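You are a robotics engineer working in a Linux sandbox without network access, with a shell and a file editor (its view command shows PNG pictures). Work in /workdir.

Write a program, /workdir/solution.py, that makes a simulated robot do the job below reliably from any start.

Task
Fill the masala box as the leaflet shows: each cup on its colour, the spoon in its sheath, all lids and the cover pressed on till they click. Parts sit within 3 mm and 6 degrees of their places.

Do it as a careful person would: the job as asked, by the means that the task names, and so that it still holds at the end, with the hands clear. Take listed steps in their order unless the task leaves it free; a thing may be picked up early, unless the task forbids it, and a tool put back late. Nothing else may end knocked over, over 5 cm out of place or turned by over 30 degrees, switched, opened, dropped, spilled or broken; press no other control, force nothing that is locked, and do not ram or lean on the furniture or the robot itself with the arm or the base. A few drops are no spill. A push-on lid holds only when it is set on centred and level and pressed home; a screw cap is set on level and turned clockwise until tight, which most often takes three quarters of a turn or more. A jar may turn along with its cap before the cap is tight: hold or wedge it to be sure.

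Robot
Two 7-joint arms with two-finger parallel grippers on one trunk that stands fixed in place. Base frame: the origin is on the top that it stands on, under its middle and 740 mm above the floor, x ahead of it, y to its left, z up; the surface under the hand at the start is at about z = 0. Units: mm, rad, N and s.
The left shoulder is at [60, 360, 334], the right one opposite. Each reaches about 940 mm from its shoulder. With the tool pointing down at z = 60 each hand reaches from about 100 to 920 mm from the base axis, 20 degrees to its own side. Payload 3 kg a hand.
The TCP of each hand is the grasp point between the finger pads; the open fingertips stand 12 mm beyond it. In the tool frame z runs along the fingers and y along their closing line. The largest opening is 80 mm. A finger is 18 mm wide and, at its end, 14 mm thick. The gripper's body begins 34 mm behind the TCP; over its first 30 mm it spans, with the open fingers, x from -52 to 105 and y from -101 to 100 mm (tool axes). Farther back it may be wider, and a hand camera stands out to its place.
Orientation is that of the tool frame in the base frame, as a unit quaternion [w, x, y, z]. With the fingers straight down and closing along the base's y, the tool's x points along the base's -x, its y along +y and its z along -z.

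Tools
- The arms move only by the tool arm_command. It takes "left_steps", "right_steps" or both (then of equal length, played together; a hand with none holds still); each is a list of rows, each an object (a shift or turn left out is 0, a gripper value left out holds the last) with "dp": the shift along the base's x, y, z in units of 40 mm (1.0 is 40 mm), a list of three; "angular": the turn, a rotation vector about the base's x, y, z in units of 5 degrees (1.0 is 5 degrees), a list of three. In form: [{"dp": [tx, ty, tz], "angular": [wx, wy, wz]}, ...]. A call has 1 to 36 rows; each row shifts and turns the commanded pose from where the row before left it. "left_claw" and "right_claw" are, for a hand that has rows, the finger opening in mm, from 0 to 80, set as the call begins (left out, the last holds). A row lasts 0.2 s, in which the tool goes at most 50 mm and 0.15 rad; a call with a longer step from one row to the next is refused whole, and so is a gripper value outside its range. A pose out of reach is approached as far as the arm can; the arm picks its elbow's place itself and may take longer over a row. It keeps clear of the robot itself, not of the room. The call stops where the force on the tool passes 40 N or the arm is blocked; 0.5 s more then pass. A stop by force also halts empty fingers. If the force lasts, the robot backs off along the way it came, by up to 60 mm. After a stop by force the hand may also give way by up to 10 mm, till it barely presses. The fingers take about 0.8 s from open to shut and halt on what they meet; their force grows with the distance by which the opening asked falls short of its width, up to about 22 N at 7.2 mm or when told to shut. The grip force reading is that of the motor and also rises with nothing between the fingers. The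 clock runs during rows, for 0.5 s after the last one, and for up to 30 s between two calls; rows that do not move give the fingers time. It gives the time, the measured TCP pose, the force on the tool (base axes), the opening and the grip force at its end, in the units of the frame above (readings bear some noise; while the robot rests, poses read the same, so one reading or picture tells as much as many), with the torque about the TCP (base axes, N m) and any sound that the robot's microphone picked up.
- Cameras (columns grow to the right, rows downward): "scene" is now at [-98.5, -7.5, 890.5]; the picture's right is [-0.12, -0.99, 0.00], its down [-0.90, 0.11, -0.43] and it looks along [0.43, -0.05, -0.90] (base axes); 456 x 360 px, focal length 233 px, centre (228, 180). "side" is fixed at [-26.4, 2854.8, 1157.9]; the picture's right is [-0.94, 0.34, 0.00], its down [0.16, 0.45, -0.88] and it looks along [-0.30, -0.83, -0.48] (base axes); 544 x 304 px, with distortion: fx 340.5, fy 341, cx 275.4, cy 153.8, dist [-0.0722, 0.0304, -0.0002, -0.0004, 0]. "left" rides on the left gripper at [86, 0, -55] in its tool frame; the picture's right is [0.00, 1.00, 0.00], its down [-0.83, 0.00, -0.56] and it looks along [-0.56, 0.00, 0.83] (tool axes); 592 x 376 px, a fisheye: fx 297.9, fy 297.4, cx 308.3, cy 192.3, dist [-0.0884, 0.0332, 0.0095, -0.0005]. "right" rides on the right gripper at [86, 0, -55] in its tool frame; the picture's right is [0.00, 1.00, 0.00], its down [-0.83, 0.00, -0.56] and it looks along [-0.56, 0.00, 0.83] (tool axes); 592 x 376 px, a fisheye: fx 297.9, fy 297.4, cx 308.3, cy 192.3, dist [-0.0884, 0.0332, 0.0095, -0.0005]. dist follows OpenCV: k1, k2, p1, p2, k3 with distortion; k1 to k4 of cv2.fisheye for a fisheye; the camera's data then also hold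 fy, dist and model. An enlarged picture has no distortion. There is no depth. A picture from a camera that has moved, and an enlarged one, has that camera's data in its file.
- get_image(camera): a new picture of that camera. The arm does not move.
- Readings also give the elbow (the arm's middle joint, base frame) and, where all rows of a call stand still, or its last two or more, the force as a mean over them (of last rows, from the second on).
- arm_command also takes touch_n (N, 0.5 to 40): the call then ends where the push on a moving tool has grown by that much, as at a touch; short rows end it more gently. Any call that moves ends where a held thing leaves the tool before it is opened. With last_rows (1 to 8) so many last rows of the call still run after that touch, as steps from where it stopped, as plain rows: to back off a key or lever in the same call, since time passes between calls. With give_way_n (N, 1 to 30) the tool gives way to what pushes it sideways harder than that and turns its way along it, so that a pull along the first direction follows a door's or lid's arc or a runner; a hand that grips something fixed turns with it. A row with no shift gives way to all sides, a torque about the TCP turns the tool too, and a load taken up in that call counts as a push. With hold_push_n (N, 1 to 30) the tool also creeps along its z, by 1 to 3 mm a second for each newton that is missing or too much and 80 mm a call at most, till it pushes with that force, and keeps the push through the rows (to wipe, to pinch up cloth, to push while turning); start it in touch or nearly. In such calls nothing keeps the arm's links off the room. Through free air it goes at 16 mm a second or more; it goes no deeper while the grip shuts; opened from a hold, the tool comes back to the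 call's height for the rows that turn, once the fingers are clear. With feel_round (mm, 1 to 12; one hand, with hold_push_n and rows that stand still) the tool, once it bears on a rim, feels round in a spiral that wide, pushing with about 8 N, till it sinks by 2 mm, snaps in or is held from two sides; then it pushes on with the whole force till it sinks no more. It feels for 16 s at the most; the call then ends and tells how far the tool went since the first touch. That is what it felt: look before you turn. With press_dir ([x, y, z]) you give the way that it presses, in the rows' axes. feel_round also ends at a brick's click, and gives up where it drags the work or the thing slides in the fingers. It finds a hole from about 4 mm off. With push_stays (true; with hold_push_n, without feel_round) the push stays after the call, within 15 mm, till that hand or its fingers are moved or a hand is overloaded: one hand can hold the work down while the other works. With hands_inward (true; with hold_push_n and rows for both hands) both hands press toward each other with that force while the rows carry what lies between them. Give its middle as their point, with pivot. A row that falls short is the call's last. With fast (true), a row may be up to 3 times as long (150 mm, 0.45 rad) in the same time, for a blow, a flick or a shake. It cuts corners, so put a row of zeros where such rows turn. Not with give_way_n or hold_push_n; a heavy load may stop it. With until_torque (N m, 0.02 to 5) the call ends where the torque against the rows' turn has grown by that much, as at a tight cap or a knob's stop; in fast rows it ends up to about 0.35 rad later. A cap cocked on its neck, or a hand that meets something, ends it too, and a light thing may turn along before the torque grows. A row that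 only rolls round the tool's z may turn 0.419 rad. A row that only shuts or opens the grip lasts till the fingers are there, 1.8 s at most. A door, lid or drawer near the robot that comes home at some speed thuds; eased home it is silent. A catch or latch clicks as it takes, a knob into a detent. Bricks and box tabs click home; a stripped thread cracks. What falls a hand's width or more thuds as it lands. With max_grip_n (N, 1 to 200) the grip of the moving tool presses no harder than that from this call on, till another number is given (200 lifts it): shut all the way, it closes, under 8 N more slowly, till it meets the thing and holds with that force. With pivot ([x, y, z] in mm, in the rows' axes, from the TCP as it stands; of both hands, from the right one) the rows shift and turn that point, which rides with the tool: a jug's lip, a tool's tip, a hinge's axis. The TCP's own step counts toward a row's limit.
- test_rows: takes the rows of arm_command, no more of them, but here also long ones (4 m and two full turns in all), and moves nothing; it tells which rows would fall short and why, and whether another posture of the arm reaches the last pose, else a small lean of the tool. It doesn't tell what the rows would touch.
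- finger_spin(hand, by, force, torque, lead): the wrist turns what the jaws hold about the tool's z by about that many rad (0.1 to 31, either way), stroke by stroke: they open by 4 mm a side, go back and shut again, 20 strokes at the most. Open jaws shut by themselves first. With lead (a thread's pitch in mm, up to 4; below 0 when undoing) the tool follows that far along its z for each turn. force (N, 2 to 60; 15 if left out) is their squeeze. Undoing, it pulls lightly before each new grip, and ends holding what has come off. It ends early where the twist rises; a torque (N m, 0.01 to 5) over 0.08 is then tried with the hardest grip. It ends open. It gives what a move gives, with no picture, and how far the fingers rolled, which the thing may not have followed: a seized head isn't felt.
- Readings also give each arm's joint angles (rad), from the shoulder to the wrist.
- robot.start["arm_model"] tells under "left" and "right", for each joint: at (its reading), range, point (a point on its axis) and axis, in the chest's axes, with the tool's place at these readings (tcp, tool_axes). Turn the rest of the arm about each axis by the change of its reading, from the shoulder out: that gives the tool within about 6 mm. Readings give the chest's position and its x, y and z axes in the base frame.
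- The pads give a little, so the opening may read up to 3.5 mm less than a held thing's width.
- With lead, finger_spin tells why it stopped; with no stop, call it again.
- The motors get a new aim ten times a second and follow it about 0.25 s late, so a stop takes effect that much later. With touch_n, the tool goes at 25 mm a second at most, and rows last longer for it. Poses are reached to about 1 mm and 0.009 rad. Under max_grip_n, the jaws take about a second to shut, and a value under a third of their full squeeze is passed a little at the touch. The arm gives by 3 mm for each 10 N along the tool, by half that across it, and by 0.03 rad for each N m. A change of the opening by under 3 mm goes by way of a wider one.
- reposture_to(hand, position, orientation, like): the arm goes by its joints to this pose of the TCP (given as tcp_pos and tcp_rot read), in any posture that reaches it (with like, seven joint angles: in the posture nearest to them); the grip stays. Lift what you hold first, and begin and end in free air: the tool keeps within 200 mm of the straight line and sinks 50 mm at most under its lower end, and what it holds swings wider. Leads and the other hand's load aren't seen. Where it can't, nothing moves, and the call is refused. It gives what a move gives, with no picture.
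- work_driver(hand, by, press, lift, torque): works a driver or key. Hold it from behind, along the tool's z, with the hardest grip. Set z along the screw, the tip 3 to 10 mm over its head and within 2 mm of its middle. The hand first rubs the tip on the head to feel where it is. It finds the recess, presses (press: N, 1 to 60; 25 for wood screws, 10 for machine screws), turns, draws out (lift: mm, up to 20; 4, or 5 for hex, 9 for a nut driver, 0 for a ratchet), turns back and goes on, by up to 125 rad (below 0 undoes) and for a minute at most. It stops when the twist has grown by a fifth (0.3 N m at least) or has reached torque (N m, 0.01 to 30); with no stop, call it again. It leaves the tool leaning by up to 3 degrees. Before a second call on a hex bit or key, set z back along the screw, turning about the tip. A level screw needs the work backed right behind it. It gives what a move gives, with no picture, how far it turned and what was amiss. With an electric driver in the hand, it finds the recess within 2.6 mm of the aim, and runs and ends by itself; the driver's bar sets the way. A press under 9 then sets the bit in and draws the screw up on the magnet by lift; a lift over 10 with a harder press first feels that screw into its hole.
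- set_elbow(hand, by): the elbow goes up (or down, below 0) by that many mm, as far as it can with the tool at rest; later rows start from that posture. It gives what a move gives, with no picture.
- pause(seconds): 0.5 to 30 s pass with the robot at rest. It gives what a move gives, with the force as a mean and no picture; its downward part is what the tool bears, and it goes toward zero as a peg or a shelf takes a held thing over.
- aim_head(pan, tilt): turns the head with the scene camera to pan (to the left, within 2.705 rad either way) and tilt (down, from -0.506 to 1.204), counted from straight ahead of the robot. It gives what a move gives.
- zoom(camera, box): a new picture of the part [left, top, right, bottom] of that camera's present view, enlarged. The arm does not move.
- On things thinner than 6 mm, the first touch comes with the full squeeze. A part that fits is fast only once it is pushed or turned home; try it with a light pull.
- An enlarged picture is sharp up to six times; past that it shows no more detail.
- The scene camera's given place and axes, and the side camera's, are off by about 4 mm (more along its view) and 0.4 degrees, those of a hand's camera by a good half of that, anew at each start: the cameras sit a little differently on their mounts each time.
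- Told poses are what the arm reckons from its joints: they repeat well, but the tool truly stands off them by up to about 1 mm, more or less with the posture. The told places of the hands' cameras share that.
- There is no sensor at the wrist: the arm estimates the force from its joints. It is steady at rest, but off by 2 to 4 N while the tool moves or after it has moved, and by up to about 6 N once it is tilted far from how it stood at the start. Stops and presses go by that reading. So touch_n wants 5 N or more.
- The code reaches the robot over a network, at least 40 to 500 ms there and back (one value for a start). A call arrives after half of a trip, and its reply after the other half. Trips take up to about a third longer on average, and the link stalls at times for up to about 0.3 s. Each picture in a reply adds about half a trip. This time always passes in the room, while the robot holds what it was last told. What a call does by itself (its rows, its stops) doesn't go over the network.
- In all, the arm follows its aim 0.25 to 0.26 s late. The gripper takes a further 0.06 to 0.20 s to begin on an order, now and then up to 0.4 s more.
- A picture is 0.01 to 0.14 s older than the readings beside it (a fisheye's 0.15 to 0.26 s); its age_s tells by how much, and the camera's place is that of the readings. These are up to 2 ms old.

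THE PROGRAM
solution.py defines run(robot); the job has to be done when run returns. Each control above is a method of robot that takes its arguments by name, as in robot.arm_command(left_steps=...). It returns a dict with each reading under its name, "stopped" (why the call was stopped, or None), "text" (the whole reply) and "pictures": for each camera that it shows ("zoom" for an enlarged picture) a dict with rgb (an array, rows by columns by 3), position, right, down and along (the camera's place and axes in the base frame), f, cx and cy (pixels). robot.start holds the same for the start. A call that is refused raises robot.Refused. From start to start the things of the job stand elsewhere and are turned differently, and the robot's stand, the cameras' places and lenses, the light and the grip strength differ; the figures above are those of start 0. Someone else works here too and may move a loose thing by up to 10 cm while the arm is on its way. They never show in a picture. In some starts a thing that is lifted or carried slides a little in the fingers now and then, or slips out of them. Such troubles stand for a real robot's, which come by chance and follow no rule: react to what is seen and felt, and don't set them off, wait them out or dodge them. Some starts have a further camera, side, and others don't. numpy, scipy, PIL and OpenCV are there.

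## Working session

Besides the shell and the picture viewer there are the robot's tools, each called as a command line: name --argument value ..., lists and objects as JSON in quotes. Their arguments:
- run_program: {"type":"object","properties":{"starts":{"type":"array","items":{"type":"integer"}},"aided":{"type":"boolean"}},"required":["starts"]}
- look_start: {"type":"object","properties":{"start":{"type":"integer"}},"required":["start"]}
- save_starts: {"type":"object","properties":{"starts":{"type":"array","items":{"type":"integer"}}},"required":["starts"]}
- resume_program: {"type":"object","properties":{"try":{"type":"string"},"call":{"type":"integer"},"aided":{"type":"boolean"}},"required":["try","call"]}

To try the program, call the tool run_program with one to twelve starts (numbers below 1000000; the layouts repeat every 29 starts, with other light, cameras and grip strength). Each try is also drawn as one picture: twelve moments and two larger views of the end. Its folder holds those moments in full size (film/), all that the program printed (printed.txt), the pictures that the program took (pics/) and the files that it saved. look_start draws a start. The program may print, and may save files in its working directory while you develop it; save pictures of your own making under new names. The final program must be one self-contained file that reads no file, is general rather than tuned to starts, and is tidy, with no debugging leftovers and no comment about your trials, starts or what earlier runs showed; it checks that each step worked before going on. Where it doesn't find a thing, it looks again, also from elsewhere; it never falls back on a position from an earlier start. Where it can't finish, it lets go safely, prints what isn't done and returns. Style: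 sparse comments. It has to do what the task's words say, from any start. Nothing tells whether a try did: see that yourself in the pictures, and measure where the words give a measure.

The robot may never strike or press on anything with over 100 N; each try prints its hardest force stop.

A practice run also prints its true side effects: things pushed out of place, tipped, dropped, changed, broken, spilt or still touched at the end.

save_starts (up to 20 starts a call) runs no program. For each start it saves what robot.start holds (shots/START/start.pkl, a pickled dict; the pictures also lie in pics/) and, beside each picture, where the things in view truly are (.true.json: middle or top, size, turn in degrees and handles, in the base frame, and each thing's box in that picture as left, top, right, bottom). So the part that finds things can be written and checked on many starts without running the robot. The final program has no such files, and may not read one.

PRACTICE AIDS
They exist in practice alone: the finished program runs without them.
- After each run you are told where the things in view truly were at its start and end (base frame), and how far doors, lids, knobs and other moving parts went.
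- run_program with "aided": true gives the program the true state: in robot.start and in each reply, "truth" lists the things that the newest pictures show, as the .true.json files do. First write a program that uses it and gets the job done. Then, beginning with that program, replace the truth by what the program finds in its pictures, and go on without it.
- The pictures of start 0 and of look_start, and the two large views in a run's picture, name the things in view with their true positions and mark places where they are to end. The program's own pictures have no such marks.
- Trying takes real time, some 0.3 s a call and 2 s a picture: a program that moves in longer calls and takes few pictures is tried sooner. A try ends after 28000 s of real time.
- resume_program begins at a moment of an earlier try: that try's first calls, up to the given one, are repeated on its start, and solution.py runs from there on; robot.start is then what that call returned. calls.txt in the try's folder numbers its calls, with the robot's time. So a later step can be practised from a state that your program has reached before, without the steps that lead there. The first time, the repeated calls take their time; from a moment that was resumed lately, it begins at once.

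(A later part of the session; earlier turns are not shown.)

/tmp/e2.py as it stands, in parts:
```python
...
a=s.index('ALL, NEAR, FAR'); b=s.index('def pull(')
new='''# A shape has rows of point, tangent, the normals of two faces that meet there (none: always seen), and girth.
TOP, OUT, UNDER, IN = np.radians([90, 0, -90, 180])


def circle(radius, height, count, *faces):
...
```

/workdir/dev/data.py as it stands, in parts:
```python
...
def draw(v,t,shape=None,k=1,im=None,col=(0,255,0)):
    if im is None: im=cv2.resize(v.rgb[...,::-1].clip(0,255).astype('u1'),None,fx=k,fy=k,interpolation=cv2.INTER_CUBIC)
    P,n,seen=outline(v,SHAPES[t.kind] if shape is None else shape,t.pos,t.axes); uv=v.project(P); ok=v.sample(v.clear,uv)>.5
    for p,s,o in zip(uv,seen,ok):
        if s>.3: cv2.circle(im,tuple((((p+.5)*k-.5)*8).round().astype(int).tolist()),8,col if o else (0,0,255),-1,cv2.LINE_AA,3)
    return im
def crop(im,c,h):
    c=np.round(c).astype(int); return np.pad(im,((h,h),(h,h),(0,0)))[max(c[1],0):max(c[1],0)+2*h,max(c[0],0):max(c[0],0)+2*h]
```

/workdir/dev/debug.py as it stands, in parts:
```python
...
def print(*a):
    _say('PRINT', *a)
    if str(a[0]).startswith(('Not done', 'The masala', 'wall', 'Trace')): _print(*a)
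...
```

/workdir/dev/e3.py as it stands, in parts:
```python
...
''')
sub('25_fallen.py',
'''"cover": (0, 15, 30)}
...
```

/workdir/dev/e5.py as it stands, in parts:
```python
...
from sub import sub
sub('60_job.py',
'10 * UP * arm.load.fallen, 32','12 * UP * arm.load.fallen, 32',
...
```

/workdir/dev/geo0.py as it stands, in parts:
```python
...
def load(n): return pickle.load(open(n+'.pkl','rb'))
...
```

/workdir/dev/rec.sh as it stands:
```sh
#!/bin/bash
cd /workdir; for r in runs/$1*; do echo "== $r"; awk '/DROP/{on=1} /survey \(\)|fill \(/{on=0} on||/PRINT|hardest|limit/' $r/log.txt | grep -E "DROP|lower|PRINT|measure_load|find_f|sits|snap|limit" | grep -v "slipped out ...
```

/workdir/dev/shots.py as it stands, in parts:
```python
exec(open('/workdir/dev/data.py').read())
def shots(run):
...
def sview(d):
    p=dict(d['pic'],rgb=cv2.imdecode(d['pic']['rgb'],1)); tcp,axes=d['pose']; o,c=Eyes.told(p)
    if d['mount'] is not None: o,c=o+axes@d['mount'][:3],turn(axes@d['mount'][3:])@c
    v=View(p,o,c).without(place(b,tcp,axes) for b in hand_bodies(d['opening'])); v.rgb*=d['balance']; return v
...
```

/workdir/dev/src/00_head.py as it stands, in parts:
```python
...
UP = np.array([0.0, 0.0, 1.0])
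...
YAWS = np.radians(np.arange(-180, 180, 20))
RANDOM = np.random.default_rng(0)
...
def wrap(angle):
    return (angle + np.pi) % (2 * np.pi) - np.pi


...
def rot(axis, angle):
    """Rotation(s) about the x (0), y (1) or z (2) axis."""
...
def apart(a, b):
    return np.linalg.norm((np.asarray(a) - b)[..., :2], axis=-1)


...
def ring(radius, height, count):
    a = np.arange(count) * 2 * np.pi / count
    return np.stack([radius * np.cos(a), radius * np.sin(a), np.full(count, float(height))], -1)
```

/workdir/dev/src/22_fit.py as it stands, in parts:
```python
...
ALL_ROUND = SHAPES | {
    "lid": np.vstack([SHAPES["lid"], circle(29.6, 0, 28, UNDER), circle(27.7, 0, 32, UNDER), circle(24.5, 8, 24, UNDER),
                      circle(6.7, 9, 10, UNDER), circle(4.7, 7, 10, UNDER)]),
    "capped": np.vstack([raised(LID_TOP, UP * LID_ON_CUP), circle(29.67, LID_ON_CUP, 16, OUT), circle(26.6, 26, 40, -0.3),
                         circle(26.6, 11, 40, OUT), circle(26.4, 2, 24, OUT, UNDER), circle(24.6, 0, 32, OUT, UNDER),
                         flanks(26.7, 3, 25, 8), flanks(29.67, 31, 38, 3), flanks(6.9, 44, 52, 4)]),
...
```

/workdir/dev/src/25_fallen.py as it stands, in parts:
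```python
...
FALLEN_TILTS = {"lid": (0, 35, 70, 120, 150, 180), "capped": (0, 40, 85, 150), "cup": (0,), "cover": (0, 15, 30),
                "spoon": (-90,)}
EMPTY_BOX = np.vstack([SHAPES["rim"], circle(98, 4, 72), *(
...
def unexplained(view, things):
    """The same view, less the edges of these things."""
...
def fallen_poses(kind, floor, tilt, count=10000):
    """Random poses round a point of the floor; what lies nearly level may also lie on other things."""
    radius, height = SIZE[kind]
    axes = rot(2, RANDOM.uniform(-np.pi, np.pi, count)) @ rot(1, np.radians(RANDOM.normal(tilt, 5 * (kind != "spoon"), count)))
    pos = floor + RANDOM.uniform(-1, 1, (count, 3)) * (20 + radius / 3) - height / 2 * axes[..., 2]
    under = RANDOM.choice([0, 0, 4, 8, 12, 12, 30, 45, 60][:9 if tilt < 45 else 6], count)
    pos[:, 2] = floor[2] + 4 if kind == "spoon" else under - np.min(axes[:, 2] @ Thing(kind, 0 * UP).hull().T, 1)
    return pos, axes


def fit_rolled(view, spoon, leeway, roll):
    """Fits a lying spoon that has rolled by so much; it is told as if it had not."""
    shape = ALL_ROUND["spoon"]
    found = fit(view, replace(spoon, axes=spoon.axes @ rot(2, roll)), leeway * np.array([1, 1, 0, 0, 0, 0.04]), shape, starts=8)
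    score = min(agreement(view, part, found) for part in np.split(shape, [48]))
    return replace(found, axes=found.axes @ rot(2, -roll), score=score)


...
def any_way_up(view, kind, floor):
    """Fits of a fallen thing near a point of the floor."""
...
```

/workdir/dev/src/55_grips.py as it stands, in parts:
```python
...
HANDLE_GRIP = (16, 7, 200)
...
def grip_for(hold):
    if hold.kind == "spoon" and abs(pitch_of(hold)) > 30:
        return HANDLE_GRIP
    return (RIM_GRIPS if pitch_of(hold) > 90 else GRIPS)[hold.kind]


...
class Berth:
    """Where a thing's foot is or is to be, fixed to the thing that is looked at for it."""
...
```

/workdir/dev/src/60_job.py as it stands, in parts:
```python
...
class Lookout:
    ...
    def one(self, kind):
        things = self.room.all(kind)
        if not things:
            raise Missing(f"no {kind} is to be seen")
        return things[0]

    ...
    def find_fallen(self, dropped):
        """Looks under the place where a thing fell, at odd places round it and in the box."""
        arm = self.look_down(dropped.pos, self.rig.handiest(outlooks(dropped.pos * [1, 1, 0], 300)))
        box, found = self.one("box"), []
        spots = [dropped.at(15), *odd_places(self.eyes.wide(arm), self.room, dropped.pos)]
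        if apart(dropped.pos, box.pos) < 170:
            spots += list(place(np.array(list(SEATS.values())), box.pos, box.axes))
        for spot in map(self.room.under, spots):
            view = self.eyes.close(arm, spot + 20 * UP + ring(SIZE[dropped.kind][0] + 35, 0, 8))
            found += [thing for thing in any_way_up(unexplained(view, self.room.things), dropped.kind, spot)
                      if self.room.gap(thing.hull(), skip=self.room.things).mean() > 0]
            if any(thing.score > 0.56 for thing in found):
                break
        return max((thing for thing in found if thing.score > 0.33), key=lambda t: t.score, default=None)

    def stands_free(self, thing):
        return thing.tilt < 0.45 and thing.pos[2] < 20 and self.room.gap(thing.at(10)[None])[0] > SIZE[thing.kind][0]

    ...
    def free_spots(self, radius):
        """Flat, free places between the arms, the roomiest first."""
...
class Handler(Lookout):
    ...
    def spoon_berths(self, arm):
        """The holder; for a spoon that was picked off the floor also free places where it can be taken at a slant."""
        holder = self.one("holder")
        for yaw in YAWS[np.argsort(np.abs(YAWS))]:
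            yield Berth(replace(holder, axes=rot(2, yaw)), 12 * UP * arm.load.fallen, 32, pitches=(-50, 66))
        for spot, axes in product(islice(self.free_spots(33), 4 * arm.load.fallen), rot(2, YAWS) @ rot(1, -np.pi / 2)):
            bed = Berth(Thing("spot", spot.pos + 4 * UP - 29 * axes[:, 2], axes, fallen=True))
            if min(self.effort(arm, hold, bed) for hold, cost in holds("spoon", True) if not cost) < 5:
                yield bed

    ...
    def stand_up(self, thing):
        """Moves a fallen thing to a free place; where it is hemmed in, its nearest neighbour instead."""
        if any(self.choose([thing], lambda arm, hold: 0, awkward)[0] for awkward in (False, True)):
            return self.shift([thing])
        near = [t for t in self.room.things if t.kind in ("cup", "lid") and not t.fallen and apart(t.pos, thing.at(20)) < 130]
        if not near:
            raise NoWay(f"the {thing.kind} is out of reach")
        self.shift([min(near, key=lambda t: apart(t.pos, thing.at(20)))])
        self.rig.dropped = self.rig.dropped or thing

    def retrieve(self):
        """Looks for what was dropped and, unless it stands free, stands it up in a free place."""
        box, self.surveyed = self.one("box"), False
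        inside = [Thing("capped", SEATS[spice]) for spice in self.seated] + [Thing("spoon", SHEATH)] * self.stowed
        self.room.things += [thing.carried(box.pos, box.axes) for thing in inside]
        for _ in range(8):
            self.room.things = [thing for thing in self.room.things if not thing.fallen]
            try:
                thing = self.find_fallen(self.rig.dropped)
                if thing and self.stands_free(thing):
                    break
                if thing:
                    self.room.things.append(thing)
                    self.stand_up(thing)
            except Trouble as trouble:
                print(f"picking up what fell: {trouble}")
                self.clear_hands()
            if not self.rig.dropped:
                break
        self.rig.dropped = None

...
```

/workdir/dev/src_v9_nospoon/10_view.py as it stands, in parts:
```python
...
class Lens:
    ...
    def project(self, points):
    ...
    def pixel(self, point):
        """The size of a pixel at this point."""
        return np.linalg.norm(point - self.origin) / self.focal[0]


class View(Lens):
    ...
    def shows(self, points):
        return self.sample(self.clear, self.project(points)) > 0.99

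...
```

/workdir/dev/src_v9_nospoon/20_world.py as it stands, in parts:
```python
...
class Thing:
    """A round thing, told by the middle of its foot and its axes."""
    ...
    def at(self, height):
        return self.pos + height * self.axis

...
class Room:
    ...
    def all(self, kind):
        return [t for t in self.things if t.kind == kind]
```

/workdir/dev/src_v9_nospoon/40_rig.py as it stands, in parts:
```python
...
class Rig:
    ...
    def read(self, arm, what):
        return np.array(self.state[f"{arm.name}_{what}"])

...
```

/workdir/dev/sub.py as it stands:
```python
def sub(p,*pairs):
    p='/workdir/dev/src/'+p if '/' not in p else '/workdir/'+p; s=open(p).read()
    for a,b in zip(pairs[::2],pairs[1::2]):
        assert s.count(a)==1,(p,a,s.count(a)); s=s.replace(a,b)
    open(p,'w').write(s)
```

run_program --starts '[501,504,506,508,509,511,512,513]' --aided true

```text
start 501: the program ran to its end; ended at 348 s after 256 calls; force stops 0; side effects: none; picture: runs/035_start501/film.png
truly, at the start (base frame, mm): masala box middle [391.0, -175.0, 33.0], turned -96.0 degrees; salt cup middle [496.0, -5.0, 26.0], turned -8.0 degrees; turmeric cup middle [391.0, 87.0, 31.0], turned 76.0 degrees; pepper cup middle [586.0, 168.0, 19.0], turned -110.0 degrees; chilli cup middle [160.0, 127.0, 19.0], turned -23.0 degrees; cardamom cup middle [521.0, 251.0, 31.0], turned 4.0 degrees; coriander cup middle [171.0, 225.0, 19.0], turned 152.0 degrees; fenugreek cup middle [174.0, 34.0, 19.0], turned 96.0 degrees; spice spoon middle [252.0, 45.0, 41.0], turned -90.0 degrees; cup lid middle [377.0, 211.0, 24.0], turned -113.0 degrees; cup lid middle [493.0, 343.0, 12.0], turned 88.0 degrees; cup lid middle [218.0, -79.0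, 12.0], turned -151.0 degrees; cup lid middle [242.0, 330.0, 12.0], turned 25.0 degrees; cup lid middle [171.0, -178.0, 12.0], turned 92.0 degrees; cup lid middle [443.0, -345.0, 24.0], turned -65.0 degrees; cup lid middle [230.0, -588.0, 22.0], turned 31.0 degrees
truly, at the end (base frame, mm): masala box middle [391.0, -175.0, 33.0], turned -96.0 degrees; salt cup middle [496.0, -5.0, 26.0], turned -8.0 degrees; turmeric cup middle [391.0, 87.0, 31.0], turned 76.0 degrees; pepper cup middle [586.0, 168.0, 19.0], turned -110.0 degrees; chilli cup middle [160.0, 127.0, 19.0], turned -23.0 degrees; cardamom cup middle [521.0, 251.0, 31.0], turned 4.0 degrees; coriander cup middle [171.0, 225.0, 19.0], turned 152.0 degrees; fenugreek cup middle [174.0, 34.0, 19.0], turned 96.0 degrees; spice spoon middle [476.0, -184.0, 33.0], turned -96.0 degrees; cup lid middle [377.0, 211.0, 24.0], turned -113.0 degrees; cup lid middle [493.0, 343.0, 12.0], turned 88.0 degrees; cup lid middle [218.0, -79.0, 12.0], turned -151.0 degrees; cup lid middle [242.0, 330.0, 12.0], turned 25.0 degrees; cup lid middle [171.0, -178.0, 12.0], turned 92.0 degrees; cup lid middle [443.0, -345.0, 24.0], turned -65.0 degrees; cup lid middle [230.0, -588.0, 22.0], turned 31.0 degrees
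Not done: salt cup capped and seated; chilli cup capped and seated; pepper cup capped and seated; cardamom cup capped and seated; turmeric cup capped and seated; fenugreek cup capped and seated; coriander cup capped and seated; cover pressed on
wall 613 cpu 81 calls 256 rss 190

start 504: the program ran to its end; ended at 610 s after 402 calls; force stops 0; side effects: none; picture: runs/035_start504/film.png
truly, at the start (base frame, mm): masala box middle [214.0, -20.0, 33.0], turned -2.0 degrees; salt cup middle [459.0, -37.0, 19.0], turned -52.0 degrees; turmeric cup middle [278.0, 260.0, 31.0], turned -129.0 degrees; pepper cup middle [334.0, 371.0, 31.0], turned -85.0 degrees; chilli cup middle [294.0, 448.0, 19.0], turned 74.0 degrees; cardamom cup middle [487.0, 355.0, 31.0], turned -90.0 degrees; coriander cup middle [459.0, 446.0, 19.0], turned 110.0 degrees; fenugreek cup middle [170.0, 234.0, 19.0], turned 65.0 degrees; spice spoon middle [252.0, 145.0, 41.0], turned -90.0 degrees; cup lid middle [572.0, 361.0, 12.0], turned -92.0 degrees; cup lid middle [579.0, 280.0, 12.0], turned -77.0 degrees; cup lid middle [191.0, 433.0, 12.0], turned -29.0 degrees; cup lid middle [187.0, 147.0, 18.0], turned 23.0 degrees; cup lid middle [277.0, -212.0, 24.0], turned 168.0 degrees; cup lid middle [162.0, -247.0, 12.0], turned 74.0 degrees; window cover middle [436.0, -404.0, 30.0], turned -80.0 degrees
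truly, at the end (base frame, mm): masala box middle [214.0, -20.0, 33.0], turned -2.0 degrees; salt cup middle [459.0, -37.0, 19.0], turned -52.0 degrees; turmeric cup middle [278.0, 260.0, 31.0], turned -129.0 degrees; pepper cup middle [334.0, 371.0, 31.0], turned -85.0 degrees; chilli cup middle [294.0, 448.0, 19.0], turned 74.0 degrees; cardamom cup middle [487.0, 355.0, 31.0], turned -90.0 degrees; coriander cup middle [459.0, 446.0, 19.0], turned 110.0 degrees; fenugreek cup middle [170.0, 234.0, 19.0], turned 65.0 degrees; spice spoon middle [246.0, 162.0, 41.0], turned -95.0 degrees; cup lid middle [572.0, 361.0, 12.0], turned -92.0 degrees; cup lid middle [579.0, 280.0, 12.0], turned -77.0 degrees; cup lid middle [191.0, 433.0, 12.0], turned -29.0 degrees; cup lid middle [187.0, 147.0, 18.0], turned 23.0 degrees; cup lid middle [277.0, -212.0, 24.0], turned 168.0 degrees; cup lid middle [162.0, -247.0, 12.0], turned 74.0 degrees; cup lid middle [197.0, -483.0, 18.0], turned 175.0 degrees
Not done: spoon in its sheath; salt cup capped and seated; chilli cup capped and seated; pepper cup capped and seated; cardamom cup capped and seated; turmeric cup capped and seated; fenugreek cup capped and seated; coriander cup capped and seated; cover pressed on
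wall 1299 cpu 295 calls 402 rss 190

start 506: the program ran to its end; ended at 612 s after 448 calls; force stops 0; side effects: none; picture: runs/035_start506/film.png
truly, at the start (base frame, mm): masala box middle [388.0, -191.0, 33.0], turned -87.0 degrees; salt cup middle [346.0, 192.0, 31.0], turned -163.0 degrees; turmeric cup middle [169.0, 0.0, 19.0], turned 83.0 degrees; pepper cup middle [303.0, 77.0, 31.0], turned 138.0 degrees; chilli cup middle [408.0, 105.0, 31.0], turned -90.0 degrees; cardamom cup middle [483.0, 283.0, 19.0], turned 164.0 degrees; coriander cup middle [383.0, 289.0, 19.0], turned 165.0 degrees; fenugreek cup middle [200.0, -110.0, 19.0], turned -177.0 degrees; spice spoon middle [252.0, -5.0, 41.0], turned -90.0 degrees; cup lid middle [229.0, 295.0, 12.0], turned -153.0 degrees; cup lid middle [402.0, -30.0, 24.0], turned 101.0 degrees; cup lid middle [181.0, 91.0, 12.0], turned -140.0 degrees; cup lid middle [532.0, 191.0, 23.0], turned 175.0 degrees; cup lid middle [152.0, -447.0, 12.0], turned -116.0 degrees; cup lid middle [224.0, -302.0, 12.0], turned 78.0 degrees; cup lid middle [220.0, -595.0, 24.0], turned -119.0 degrees
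truly, at the end (base frame, mm): masala box middle [388.0, -191.0, 33.0], turned -87.0 degrees; salt cup middle [346.0, 192.0, 31.0], turned -163.0 degrees; turmeric cup middle [169.0, 0.0, 19.0], turned 83.0 degrees; pepper cup middle [322.0, 10.0, 31.0], turned 118.0 degrees; chilli cup middle [408.0, 105.0, 31.0], turned -90.0 degrees; cardamom cup middle [483.0, 283.0, 19.0], turned 164.0 degrees; coriander cup middle [383.0, 289.0, 19.0], turned 165.0 degrees; fenugreek cup middle [200.0, -110.0, 19.0], turned -177.0 degrees; spice spoon middle [222.0, 15.0, 41.0], turned -93.0 degrees; cup lid middle [277.0, 360.0, 12.0], turned -154.0 degrees; cup lid middle [402.0, -30.0, 24.0], turned 101.0 degrees; cup lid middle [181.0, 91.0, 12.0], turned -140.0 degrees; cup lid middle [532.0, 191.0, 23.0], turned 175.0 degrees; cup lid middle [152.0, -447.0, 12.0], turned -116.0 degrees; cup lid middle [224.0, -302.0, 12.0], turned 78.0 degrees; cup lid middle [220.0, -595.0, 24.0], turned -119.0 degrees
Not done: spoon in its sheath; salt cup capped and seated; chilli cup capped and seated; pepper cup capped and seated; cardamom cup capped and seated; turmeric cup capped and seated; fenugreek cup capped and seated; coriander cup capped and seated; cover pressed on
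wall 1240 cpu 245 calls 448 rss 188

start 508: the program ran to its end; ended at 606 s after 450 calls; force stops 0; side effects: none; picture: runs/035_start508/film.png
truly, at the start (base frame, mm): masala box middle [334.0, -256.0, 33.0], turned 15.0 degrees; salt cup middle [562.0, 36.0, 19.0], turned 80.0 degrees; turmeric cup middle [174.0, 72.0, 19.0], turned -19.0 degrees; pepper cup middle [324.0, 229.0, 19.0], turned -127.0 degrees; chilli cup middle [463.0, -19.0, 31.0], turned -19.0 degrees; cardamom cup middle [545.0, 147.0, 25.0], turned -150.0 degrees; coriander cup middle [378.0, 75.0, 31.0], turned 6.0 degrees; fenugreek cup middle [374.0, -64.0, 31.0], turned 76.0 degrees; spice spoon middle [252.0, -55.0, 41.0], turned -90.0 degrees; cup lid middle [177.0, 194.0, 12.0], turned 88.0 degrees; cup lid middle [268.0, 59.0, 24.0], turned 57.0 degrees; cup lid middle [458.0, 241.0, 12.0], turned -43.0 degrees; cup lid middle [193.0, -46.0, 19.0], turned 77.0 degrees; cup lid middle [164.0, -488.0, 12.0], turned 45.0 degrees; cup lid middle [341.0, -450.0, 24.0], turned -102.0 degrees; cup lid middle [265.0, -680.0, 24.0], turned -104.0 degrees
truly, at the end (base frame, mm): masala box middle [334.0, -256.0, 33.0], turned 15.0 degrees; salt cup middle [152.0, -171.0, 19.0], turned -31.0 degrees; turmeric cup middle [174.0, 72.0, 19.0], turned -19.0 degrees; pepper cup middle [324.0, 229.0, 19.0], turned -127.0 degrees; chilli cup middle [335.0, 5.0, 31.0], turned -99.0 degrees; cardamom cup middle [545.0, 147.0, 25.0], turned -151.0 degrees; coriander cup middle [378.0, 75.0, 31.0], turned 6.0 degrees; fenugreek cup middle [374.0, -64.0, 31.0], turned 76.0 degrees; spice spoon middle [210.0, -18.0, 13.0], turned 94.0 degrees; cup lid middle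 [177.0, 194.0, 12.0], turned 88.0 degrees; cup lid middle [268.0, 59.0, 24.0], turned 57.0 degrees; cup lid middle [458.0, 241.0, 12.0], turned -43.0 degrees; cup lid middle [192.0, -46.0, 18.0], turned 78.0 degrees; cup lid middle [164.0, -488.0, 12.0], turned 45.0 degrees; cup lid middle [341.0, -450.0, 24.0], turned -102.0 degrees; cup lid middle [265.0, -680.0, 24.0], turned -104.0 degrees
Not done: spoon in its sheath; salt cup capped and seated; chilli cup capped and seated; pepper cup capped and seated; cardamom cup capped and seated; turmeric cup capped and seated; fenugreek cup capped and seated; coriander cup capped and seated; cover pressed on
wall 1266 cpu 249 calls 449 rss 189

start 509: the program ran to its end; ended at 444 s after 310 calls; force stops 0; side effects: none; picture: runs/035_start509/film.png
truly, at the start (base frame, mm): masala box middle [389.0, -159.0, 33.0], turned 178.0 degrees; salt cup middle [487.0, 5.0, 31.0], turned -90.0 degrees; turmeric cup middle [208.0, -82.0, 19.0], turned 130.0 degrees; pepper cup middle [414.0, 109.0, 31.0], turned 74.0 degrees; chilli cup middle [324.0, -5.0, 31.0], turned -166.0 degrees; cardamom cup middle [487.0, 205.0, 31.0], turned -90.0 degrees; coriander cup middle [325.0, 221.0, 31.0], turned -178.0 degrees; fenugreek cup middle [583.0, 141.0, 19.0], turned 65.0 degrees; spice spoon middle [252.0, -5.0, 41.0], turned -90.0 degrees; cup lid middle [487.0, 291.0, 12.0], turned -49.0 degrees; cup lid middle [323.0, 119.0, 24.0], turned 118.0 degrees; cup lid middle [207.0, 243.0, 19.0], turned -46.0 degrees; cup lid middle [224.0, 59.0, 24.0], turned -2.0 degrees; cup lid middle [196.0, -219.0, 12.0], turned -31.0 degrees; cup lid middle [344.0, -315.0, 20.0], turned 91.0 degrees; cup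 lid middle [299.0, -653.0, 12.0], turned 144.0 degrees
truly, at the end (base frame, mm): masala box middle [389.0, -159.0, 33.0], turned 178.0 degrees; salt cup middle [487.0, 5.0, 31.0], turned -90.0 degrees; turmeric cup middle [366.0, 340.0, 19.0], turned -139.0 degrees; pepper cup middle [414.0, 109.0, 31.0], turned 74.0 degrees; chilli cup middle [324.0, -6.0, 31.0], turned -166.0 degrees; cardamom cup middle [487.0, 205.0, 31.0], turned -90.0 degrees; coriander cup middle [325.0, 221.0, 31.0], turned -178.0 degrees; fenugreek cup middle [583.0, 141.0, 19.0], turned 65.0 degrees; spice spoon middle [255.0, -57.0, 4.0], turned 63.0 degrees; cup lid middle [487.0, 291.0, 12.0], turned -49.0 degrees; cup lid middle [323.0, 119.0, 24.0], turned 118.0 degrees; cup lid middle [207.0, 243.0, 19.0], turned -46.0 degrees; cup lid middle [224.0, 59.0, 24.0], turned -2.0 degrees; cup lid middle [195.0, -220.0, 12.0], turned -29.0 degrees; cup lid middle [344.0, -315.0, 20.0], turned 91.0 degrees; cup lid middle [299.0, -653.0, 12.0], turned 144.0 degrees
Not done: spoon in its sheath; salt cup capped and seated; chilli cup capped and seated; pepper cup capped and seated; cardamom cup capped and seated; turmeric cup capped and seated; fenugreek cup capped and seated; coriander cup capped and seated; cover pressed on
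wall 815 cpu 123 calls 310 rss 206

start 511: the program ran to its end; ended at 555 s after 395 calls; force stops 0; side effects: none; picture: runs/035_start511/film.png
truly, at the start (base frame, mm): masala box middle [372.0, -245.0, 33.0], turned -90.0 degrees; salt cup middle [323.0, -101.0, 27.0], turned 30.0 degrees; turmeric cup middle [337.0, 50.0, 31.0], turned 138.0 degrees; pepper cup middle [219.0, 19.0, 31.0], turned 14.0 degrees; chilli cup middle [316.0, 157.0, 31.0], turned -168.0 degrees; cardamom cup middle [554.0, 142.0, 19.0], turned -135.0 degrees; coriander cup middle [232.0, 110.0, 31.0], turned -170.0 degrees; fenugreek cup middle [492.0, 51.0, 31.0], turned 83.0 degrees; spice spoon middle [252.0, -55.0, 41.0], turned -90.0 degrees; cup lid middle [526.0, 236.0, 12.0], turned 173.0 degrees; cup lid middle [435.0, 249.0, 12.0], turned 171.0 degrees; cup lid middle [175.0, 203.0, 12.0], turned -111.0 degrees; cup lid middle [170.0, -146.0, 12.0], turned -125.0 degrees; cup lid middle [195.0, -294.0, 12.0], turned 31.0 degrees; cup lid middle [363.0, -414.0, 24.0], turned -55.0 degrees; window cover middle [480.0, -610.0, 29.0], turned -160.0 degrees
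truly, at the end (base frame, mm): masala box middle [372.0, -245.0, 33.0], turned -90.0 degrees; salt cup middle [324.0, -102.0, 27.0], turned 31.0 degrees; turmeric cup middle [337.0, 50.0, 31.0], turned 138.0 degrees; pepper cup middle [219.0, 19.0, 31.0], turned 14.0 degrees; chilli cup middle [316.0, 157.0, 31.0], turned -168.0 degrees; cardamom cup middle [554.0, 142.0, 19.0], turned -135.0 degrees; coriander cup middle [232.0, 110.0, 31.0], turned -170.0 degrees; fenugreek cup middle [492.0, 51.0, 31.0], turned 83.0 degrees; spice spoon middle [259.0, -106.0, 4.0], turned -101.0 degrees; cup lid middle [526.0, 236.0, 12.0], turned 173.0 degrees; cup lid middle [435.0, 249.0, 12.0], turned 171.0 degrees; cup lid middle [175.0, 203.0, 12.0], turned -111.0 degrees; cup lid middle [170.0, -146.0, 12.0], turned -125.0 degrees; cup lid middle [417.0, -30.0, 24.0], turned -28.0 degrees; cup lid middle [155.0, -596.0, 12.0], turned -119.0 degrees; cup lid middle [363.0, -414.0, 24.0], turned -55.0 degrees
Not done: spoon in its sheath; salt cup capped and seated; chilli cup capped and seated; pepper cup capped and seated; cardamom cup capped and seated; turmeric cup capped and seated; fenugreek cup capped and seated; coriander cup capped and seated; cover pressed on
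wall 1060 cpu 188 calls 395 rss 188

start 512: the program ran to its end; ended at 481 s after 342 calls; force stops 0; side effects: none; picture: runs/035_start512/film.png
truly, at the start (base frame, mm): masala box middle [379.0, -142.0, 33.0], turned -91.0 degrees; salt cup middle [489.0, 227.0, 31.0], turned 37.0 degrees; turmeric cup middle [159.0, 182.0, 19.0], turned -46.0 degrees; pepper cup middle [390.0, 13.0, 31.0], turned 69.0 degrees; chilli cup middle [545.0, 144.0, 26.0], turned 175.0 degrees; cardamom cup middle [585.0, 272.0, 19.0], turned -140.0 degrees; coriander cup middle [302.0, 317.0, 19.0], turned 53.0 degrees; fenugreek cup middle [210.0, -94.0, 19.0], turned 151.0 degrees; spice spoon middle [252.0, 25.0, 41.0], turned -91.0 degrees; cup lid middle [331.0, 234.0, 24.0], turned -91.0 degrees; cup lid middle [331.0, 156.0, 24.0], turned -91.0 degrees; cup lid middle [440.0, 340.0, 12.0], turned -15.0 degrees; cup lid middle [160.0, 35.0, 12.0], turned 5.0 degrees; cup lid middle [288.0, -633.0, 12.0], turned -3.0 degrees; cup lid middle [229.0, -325.0, 24.0], turned -49.0 degrees; cup lid middle [206.0, -617.0, 12.0], turned -22.0 degrees
truly, at the end (base frame, mm): masala box middle [379.0, -142.0, 33.0], turned -91.0 degrees; salt cup middle [489.0, 227.0, 31.0], turned 37.0 degrees; turmeric cup middle [171.0, 166.0, 19.0], turned -36.0 degrees; pepper cup middle [390.0, 13.0, 31.0], turned 69.0 degrees; chilli cup middle [545.0, 144.0, 26.0], turned 175.0 degrees; cardamom cup middle [585.0, 272.0, 19.0], turned -140.0 degrees; coriander cup middle [302.0, 317.0, 19.0], turned 53.0 degrees; fenugreek cup middle [210.0, -94.0, 19.0], turned 151.0 degrees; spice spoon middle [224.0, 19.0, 41.0], turned -94.0 degrees; cup lid middle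 [331.0, 234.0, 24.0], turned -91.0 degrees; cup lid middle [331.0, 156.0, 24.0], turned -91.0 degrees; cup lid middle [440.0, 340.0, 12.0], turned -15.0 degrees; cup lid middle [160.0, 35.0, 12.0], turned 5.0 degrees; cup lid middle [288.0, -633.0, 12.0], turned -3.0 degrees; cup lid middle [229.0, -325.0, 24.0], turned -49.0 degrees; cup lid middle [206.0, -617.0, 12.0], turned -22.0 degrees
Not done: spoon in its sheath; salt cup capped and seated; chilli cup capped and seated; pepper cup capped and seated; cardamom cup capped and seated; turmeric cup capped and seated; fenugreek cup capped and seated; coriander cup capped and seated; cover pressed on
wall 930 cpu 168 calls 342 rss 190

start 513: the program ran to its end; ended at 721 s after 481 calls; force stops 0; side effects: none; picture: runs/035_start513/film.png
truly, at the start (base frame, mm): masala box middle [294.0, -45.0, 33.0], turned 42.0 degrees; salt cup middle [494.0, 169.0, 31.0], turned -173.0 degrees; turmeric cup middle [408.0, 155.0, 31.0], turned -90.0 degrees; pepper cup middle [534.0, 434.0, 19.0], turned -50.0 degrees; chilli cup middle [238.0, 226.0, 31.0], turned -45.0 degrees; cardamom cup middle [238.0, 434.0, 19.0], turned 176.0 degrees; coriander cup middle [365.0, 333.0, 31.0], turned -69.0 degrees; fenugreek cup middle [324.0, 170.0, 31.0], turned -105.0 degrees; spice spoon middle [252.0, 145.0, 41.0], turned -90.0 degrees; cup lid middle [375.0, 443.0, 12.0], turned -38.0 degrees; cup lid middle [412.0, 246.0, 24.0], turned 175.0 degrees; cup lid middle [203.0, 326.0, 20.0], turned -87.0 degrees; cup lid middle [494.0, 273.0, 24.0], turned 0.0 degrees; cup lid middle [174.0, -249.0, 12.0], turned 7.0 degrees; cup lid middle [265.0, -385.0, 24.0], turned 104.0 degrees; cup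 lid middle [300.0, -522.0, 12.0], turned 74.0 degrees
truly, at the end (base frame, mm): masala box middle [294.0, -45.0, 33.0], turned 42.0 degrees; salt cup middle [494.0, 169.0, 31.0], turned -173.0 degrees; turmeric cup middle [408.0, 155.0, 31.0], turned -90.0 degrees; pepper cup middle [534.0, 434.0, 19.0], turned -50.0 degrees; chilli cup middle [451.0, -145.0, 19.0], turned -66.0 degrees; cardamom cup middle [238.0, 434.0, 19.0], turned 176.0 degrees; coriander cup middle [365.0, 333.0, 31.0], turned -69.0 degrees; fenugreek cup middle [292.0, 235.0, 31.0], turned -15.0 degrees; spice spoon middle [209.0, 125.0, 13.0], turned -86.0 degrees; cup lid middle [375.0, 443.0, 12.0], turned -38.0 degrees; cup lid middle [412.0, 246.0, 24.0], turned 175.0 degrees; cup lid middle [202.0, 326.0, 20.0], turned -87.0 degrees; cup lid middle [494.0, 273.0, 24.0], turned 0.0 degrees; cup lid middle [174.0, -249.0, 12.0], turned 7.0 degrees; cup lid middle [265.0, -385.0, 24.0], turned 104.0 degrees; cup lid middle [300.0, -522.0, 12.0], turned 74.0 degrees
Not done: spoon in its sheath; salt cup capped and seated; chilli cup capped and seated; pepper cup capped and seated; cardamom cup capped and seated; turmeric cup capped and seated; fenugreek cup capped and seated; coriander cup capped and seated; cover pressed on
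wall 1302 cpu 240 calls 481 rss 190
```

```bash
cd /workdir; for s in 501 509 511 513 508; do echo == $s; awk '/DROP/{on=1} /survey \(\)/{on=0} on' runs/035_start$s/log.txt | grep -E "DROP|lower|PRINT|find_f|grip ->|put_down|pick \(|measure ->" | sed -e 's/  */ /g' -e 's/picking up what fell//' -e 's/find_fallen ->/FF/' -e 's/ off .*//' -e 's/pick (\([a-z]*\), <[a-z]* \[[^]]*\] \(t[0-9.]*\) [^>]*>, <\([a-z]*\).*/pick \1 \2 \3/' | cut -c1-115 | head -24; done
```

```text
== 501
[100 135] DROP spoon here [254.1 66.6 158.3]
[101 137] grip -> 45.0 
[103 140] PRINT spoon in its sheath: the spoon slipped out of the left hand
[104 142] grip -> 26.0 
[114 144] FF <spoon [256.5 66.5 16. ] t90.0 y177.7 s0.52> err [0.5 0.3 0. ] tilt 90 yaw -2.0
[114 144] pick right t90.0 spoon
[115 157] grip -> 16.0 
[121 166] measure -> <spoon [257.6 66.5 16. ] t90.0 y-149.9 s0.38> err [1.5 0.5 0. ] tilt 90 yaw -2.0
[124 170] lower -> 0.1 way [275.6 65.9 25. ] lean 0 yaw 178
[125 171] grip -> 7.0 
[126 173] put_down (right)
[130 176] measure -> <spot [251. 140. 16.] t90.0 s0.00> 
[133 180] lower -> -0.0 way [268.5 139.9 25.1] lean 0 yaw 180
[134 181] grip -> 25.8 
[141 191] FF <spoon [249.1 136.9 16. ] t90.0 y-178.1 s0.61> err [ 0.1 -1.1 0. ] tilt 90 yaw 0.0
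[141 191] pick right t118.0 spoon
[142 195] grip -> 16.0 
[148 204] measure -> <spoon [248.2 138.7 16. ] t90.0 y-179.0 s0.39> err [-0.8 0.2 0. ] tilt 90 yaw 0.0
[151 209] lower -> 0.1 way [272.8 139.2 27.8] lean 28 yaw -179
[152 210] grip -> 6.8 
[153 212] put_down (right)
[158 219] measure -> <holder [252. 46.1 12.5] t0.0 s0.73> 
[161 225] lower -> -3.0 way [263.8 46.1 49.4] lean 62 yaw -0
[162 226] grip -> 25.8 
== 509
[ 97 137] DROP spoon here [246.9 -25.1 150.9]
[ 98 138] grip -> 45.0 
[100 142] PRINT spoon in its sheath: the spoon slipped out of the left hand
[101 143] grip -> 26.0 
[113 152] FF <spoon [54.5 21.4 4. ] t90.0 y37.9 s0.34> err [-198.4 49.4 0. ] tilt 90 yaw 153.0
[113 152] PRINT : the spoon is out of reach
[123 167] FF None err [ -6.3 35.9 122.8] tilt 90 yaw 153.0
[134 187] FF <spoon [ 69.3 -258.7 4. ] t90.0 y-136.1 s0.37> err [-168.1 -224.7 0. ] tilt 90 yaw 153.0
[134 187] pick left t165.0 lid
[135 202] grip -> 30.0 
[139 206] measure -> <lid [ 196.5 -219.8 -0.5] t0.0 s0.72> err [ 0.5 -0.8 -0.5] tilt 0
[142 211] lower -> -0.4 way [ 196.5 -219.8 25.9] lean 15 yaw -0
[143 212] grip -> 12.8 
[144 214] put_down (left)
[148 216] measure -> <spot [ 195. -220. 0.] t0.0 s0.00> 
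[151 222] lower -> -0.1 way [ 195.3 -219.4 28.1] lean 16 yaw -0
[152 223] grip -> 26.5 
[155 230] PRINT : the right arm cannot get there
[155 230] PRINT : the right arm cannot get there
[155 230] PRINT : the right arm cannot get there
[155 230] PRINT : the right arm cannot get there
[155 230] PRINT : the right arm cannot get there
== 511
[101 139] DROP spoon here [254.3 -74.1 151.4]
[102 140] grip -> 44.8 
[104 144] PRINT spoon in its sheath: the spoon slipped out of the left hand
[105 145] grip -> 26.0 
[115 150] FF <spoon [ 229.2 -103.1 4. ] t90.0 y121.5 s0.34> err [-1.3 -2.4 0. ] tilt 90 yaw -11.0
[115 150] pick left t90.0 spoon
[116 163] grip -> 16.0 
[120 166] measure -> <spoon [ 231.4 -100.9 4. ] t90.0 y109.1 s0.33> err [ 0.6 -1.7 0. ] tilt 90 yaw -11.0
[123 170] lower -> 11.2 way [ 248.9 -105.1 13. ] lean 0 yaw -14
[127 173] measure -> <spoon [ 231.4 -100.8 4. ] t90.0 y105.8 s0.33> err [ 0.5 -1.7 0. ] tilt 90 yaw -11.0
[130 177] lower -> 11.6 way [ 248.8 -105.1 13. ] lean 0 yaw -14
[134 180] measure -> None 
[134 180] PRINT : the spoon is not as it seemed
[135 182] grip -> 26.0 
[146 186] FF <spoon [ 229.7 -100.3 4. ] t90.0 y164.5 s0.39> err [-1. -0.5 0. ] tilt 90 yaw -11.0
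[146 186] pick left t90.0 spoon
[147 199] grip -> 16.0 
[151 205] measure -> <spoon [ 230.2 -100. 4. ] t90.0 y156.3 s0.30> err [-0.4 0.1 0. ] tilt 90 yaw -11.0
[154 209] lower -> 11.7 way [ 247.8 -103.7 13. ] lean 0 yaw 168
[159 213] measure -> None 
[159 213] PRINT : the spoon is not as it seemed
[160 214] grip -> 26.0 
[172 221] FF None err [ -4.2 34.6 122.5] tilt 90 yaw -11.0
[184 241] FF <spoon [54. 14.7 4. ] t90.0 y58.7 s0.35> err [-202.7 91.8 0. ] tilt 90 yaw -11.0
== 513
[ 98 140] DROP spoon here [230.8 125.7 149.2]
[ 99 141] grip -> 44.9 
[101 146] PRINT spoon in its sheath: the spoon slipped out of the right hand
[102 147] grip -> 26.1 
[114 156] FF None err [ 28.8 0.8 113. ] tilt 113 yaw 4.0
[124 172] FF <spoon [242.2 124.4 4. ] t90.0 y-2.0 s0.35> err [ 3.2 0.4 -9. ] tilt 113 yaw 4.0
[124 172] pick right t165.0 cup
[125 187] grip -> 70.2 
[131 196] measure -> <cup chilli [237.2 226.4 12.4] t0.0 s0.82> err [-0.8 0.4 -0.1] tilt 0
[134 201] lower -> -1.0 way [237.2 226.4 36.3] lean 15 yaw -40
[135 203] grip -> 52.3 
[136 205] put_down (right)
[140 209] measure -> <spot [ 450. -145. 0.] t0.0 s0.00> 
[143 215] lower -> 0.7 way [ 450.2 -144. 23.3] lean 14 yaw -60
[144 216] grip -> 62.4 
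[152 222] FF <spoon [241.4 124.6 4. ] t90.0 y57.5 s0.39> err [ 2.4 -0. -9. ] tilt 113 yaw 4.0
[152 222] pick right t180.0 cup
[153 232] grip -> 70.2 
[157 236] measure -> <cup fenugreek [324. 169.5 13. ] t0.0 s0.77> err [ 0. -0.5 0.5] tilt 0
[160 241] lower -> 0.1 way [324. 169.5 35. ] lean 0 yaw 120
[161 243] grip -> 51.9 
[162 245] put_down (right)
[167 251] measure -> <spot [290. 235. 12.] t0.0 s0.00> 
[170 256] lower -> 1.0 way [289.5 234.6 34.2] lean 1 yaw -150
== 508
[112 138] DROP spoon here [224.9 -44.8 156.7]
[113 139] grip -> 44.9 
[115 143] PRINT spoon in its sheath: the spoon slipped out of the left hand
[116 144] grip -> 26.0 
[126 149] FF <spoon [ 54.7 -262.7 4. ] t90.0 y162.2 s0.34> err [-136.5 -265.9 -10. ] tilt 121 yaw 172.0
[126 149] PRINT : the spoon is out of reach
[136 164] FF <spoon [ 110.5 -297.4 4. ] t90.0 y-45.9 s0.35> err [-126.6 -265.4 -10. ] tilt 121 yaw 172.0
[136 164] PRINT : the spoon is out of reach
[146 178] FF <spoon [ 53.4 -28.9 4. ] t90.0 y-95.5 s0.34> err [-156.7 16. -10. ] tilt 121 yaw 172.0
[146 178] PRINT : the spoon is out of reach
[156 193] FF None err [ 18.1 -31.7 119.1] tilt 121 yaw 172.0
[166 207] FF None err [ 18.1 -31.7 119.1] tilt 121 yaw 172.0
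[178 228] FF None err [ 18.1 -31.7 119.1] tilt 121 yaw 172.0
[188 243] FF None err [ 18.1 -31.7 119.1] tilt 121 yaw 172.0
[198 257] FF <spoon [523.9 -36.5 16. ] t90.0 y126.6 s0.35> err [317. -48.8 2. ] tilt 121 yaw 172.0
[198 257] pick left t180.0 cup
[199 271] grip -> 69.7 
[204 280] measure -> <cup chilli [462.5 -19.4 11.9] t0.0 s0.56> err [-0.5 -0.4 -0.6] tilt 0
[207 284] lower -> -0.2 way [462.5 -19.4 33.9] lean 0 yaw -0
[208 286] grip -> 52.4 
[209 288] put_down (left)
[213 291] measure -> <spot [335. 5. 12.] t0.0 s0.00> 
[216 296] lower -> 1.1 way [335.3 4.8 33. ] lean 1 yaw -80
[217 298] grip -> 62.6 
```

```bash
cd /workdir; cat > dev/e6.py <<'E'
import sys; sys.path.insert(0,'/workdir/dev')
from sub import sub
sub('25_fallen.py',
'"spoon": (-90,)}','"spoon": (0, -90)}',
'floor[2] + 4 if kind == "spoon" else under','floor[2] + 4 * bool(tilt) if kind == "spoon" else under',
'''    """Fits a lying spoon that has rolled by so much; it is told as if it had not."""''',
'''    """Fits a spoon that has rolled by so much; one that lies is told as if it had not."""''',
'''axes=found.axes @ rot(2, -roll), score''','''axes=found.axes @ rot(2, -roll * (spoon.tilt > 1)), score''')
sub('60_job.py',
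'''        holder = self.one("holder")
        for yaw in YAWS[np.argsort(np.abs(YAWS))]:
            yield Berth(replace(holder, axes=rot(2, yaw)), 12 * UP * arm.load.fallen, 32, pitches=(-50, 66))
        for spot, axes in product(islice(self.free_spots(33), 4 * arm.load.fallen), rot(2, YAWS) @ rot(1, -np.pi / 2)):
''','''        holder, lay = self.one("holder"), grip_for(arm.load) is HANDLE_GRIP
        for yaw in YAWS[np.argsort(np.abs(YAWS))]:
            yield Berth(replace(holder, axes=rot(2, yaw)), 12 * UP * lay, 32, pitches=(-50, 66))
        for spot, axes in product(islice(self.free_spots(33), 4 * lay), rot(2, YAWS) @ rot(1, -np.pi / 2)):
''',
'''for a spoon that was picked off the floor also''','''for a spoon that is held by its handle also''',
'''if thing and self.stands_free(thing):''','''if thing and thing.kind != "spoon" and self.stands_free(thing):''',
'''        return max((thing for thing in found if thing.score > 0.33), key=lambda t: t.score, default=None)
''','''        found = [replace(thing, score=thing.score - apart(thing.pos, dropped.pos) / 3000) for thing in found]
        return max((thing for thing in found if thing.score > 0.31), key=lambda t: t.score, default=None)
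''',
'''        if not near:
''','''        if not near or thing.score < 0.4:
''')
E
python dev/e6.py
cat > dev/t74.py <<'E'
exec(open('/workdir/dev/shots.py').read())
ims=[]
for r in ('035_start504','035_start506','035_start512','033_start501','035_start509','035_start511'):
    S=shots(r); line=r; k=0; m=0
    for n,d in S.items():
        if n>230 or n<100 or d['pic'].get('model')=='fisheye' or d['load']: continue
        tr=[u for u in d['truth'] or [] if u['name']=='spice spoon']
        if not tr: continue
        v=sview(d); c=np.array(tr[0]['centre'],float); t=tr[0]['tilt']
        if v.shows(c+ring(25,0,12)).all() and v.pixel(c)<0.5 and k<5:
            k+=1; w=unexplained(v,[Thing(**t) for t in d['things'] if not t['fallen']])
            f=max(any_way_up(w,'spoon',c-(4 if t>45 else 29)*UP+np.r_[RANDOM.uniform(-10,10,2),0]),key=lambda t:t.score)
            dy=np.degrees(wrap(np.arctan2(f.axes[1,0],f.axes[0,0])-np.radians(tr[0]['yaw']+90)))
            line+=f' | {n} s{f.score:.2f} d{apart(f.at(29),c):.0f} t{np.degrees(f.tilt):.0f} dy{dy:.0f}'
            if m<3: m+=1; ims.append(cv2.resize(crop(draw(v,f,ALL_ROUND['spoon'],2),v.project(c)*2,int(90/v.pixel(c))),(230,230)))
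    print(line)
ims=(ims+[ims[0]*0]*20)[:18]
cv2.imwrite('/workdir/dev/a.png',np.vstack([np.hstack(ims[i:i+6]) for i in range(0,18,6)]))
E
python dev/t74.py
```

```text
035_start504 | 106 s0.14 d1 t90 dy85 | 107 s0.16 d4 t90 dy163 | 116 s0.21 d33 t90 dy79 | 117 s0.21 d35 t90 dy152 | 126 s0.16 d4 t90 dy146
035_start506 | 103 s0.12 d9 t0 dy123 | 117 s0.26 d26 t90 dy21 | 127 s0.24 d17 t90 dy103 | 128 s0.27 d21 t90 dy-59 | 137 s0.23 d9 t90 dy111
035_start512 | 100 s0.08 d17 t90 dy83 | 117 s0.24 d2 t90 dy-61 | 118 s0.26 d1 t90 dy127 | 186 s0.39 d30 t0 dy-174
033_start501 | 103 s0.12 d8 t90 dy-54 | 104 s0.14 d4 t90 dy-130 | 113 s0.07 d24 t90 dy59 | 114 s0.14 d3 t90 dy155 | 123 s0.07 d11 t90 dy-26
035_start509 | 107 s0.61 d1 t90 dy-1 | 108 s0.55 d1 t90 dy-1 | 117 s0.54 d1 t90 dy-2 | 118 s0.54 d1 t90 dy-2 | 128 s0.57 d1 t90 dy1
035_start511 | 109 s0.45 d2 t90 dy135 | 111 s0.40 d2 t90 dy159 | 120 s0.33 d2 t90 dy-156 | 127 s0.26 d22 t0 dy103 | 134 s0.31 d3 t90 dy-157
```

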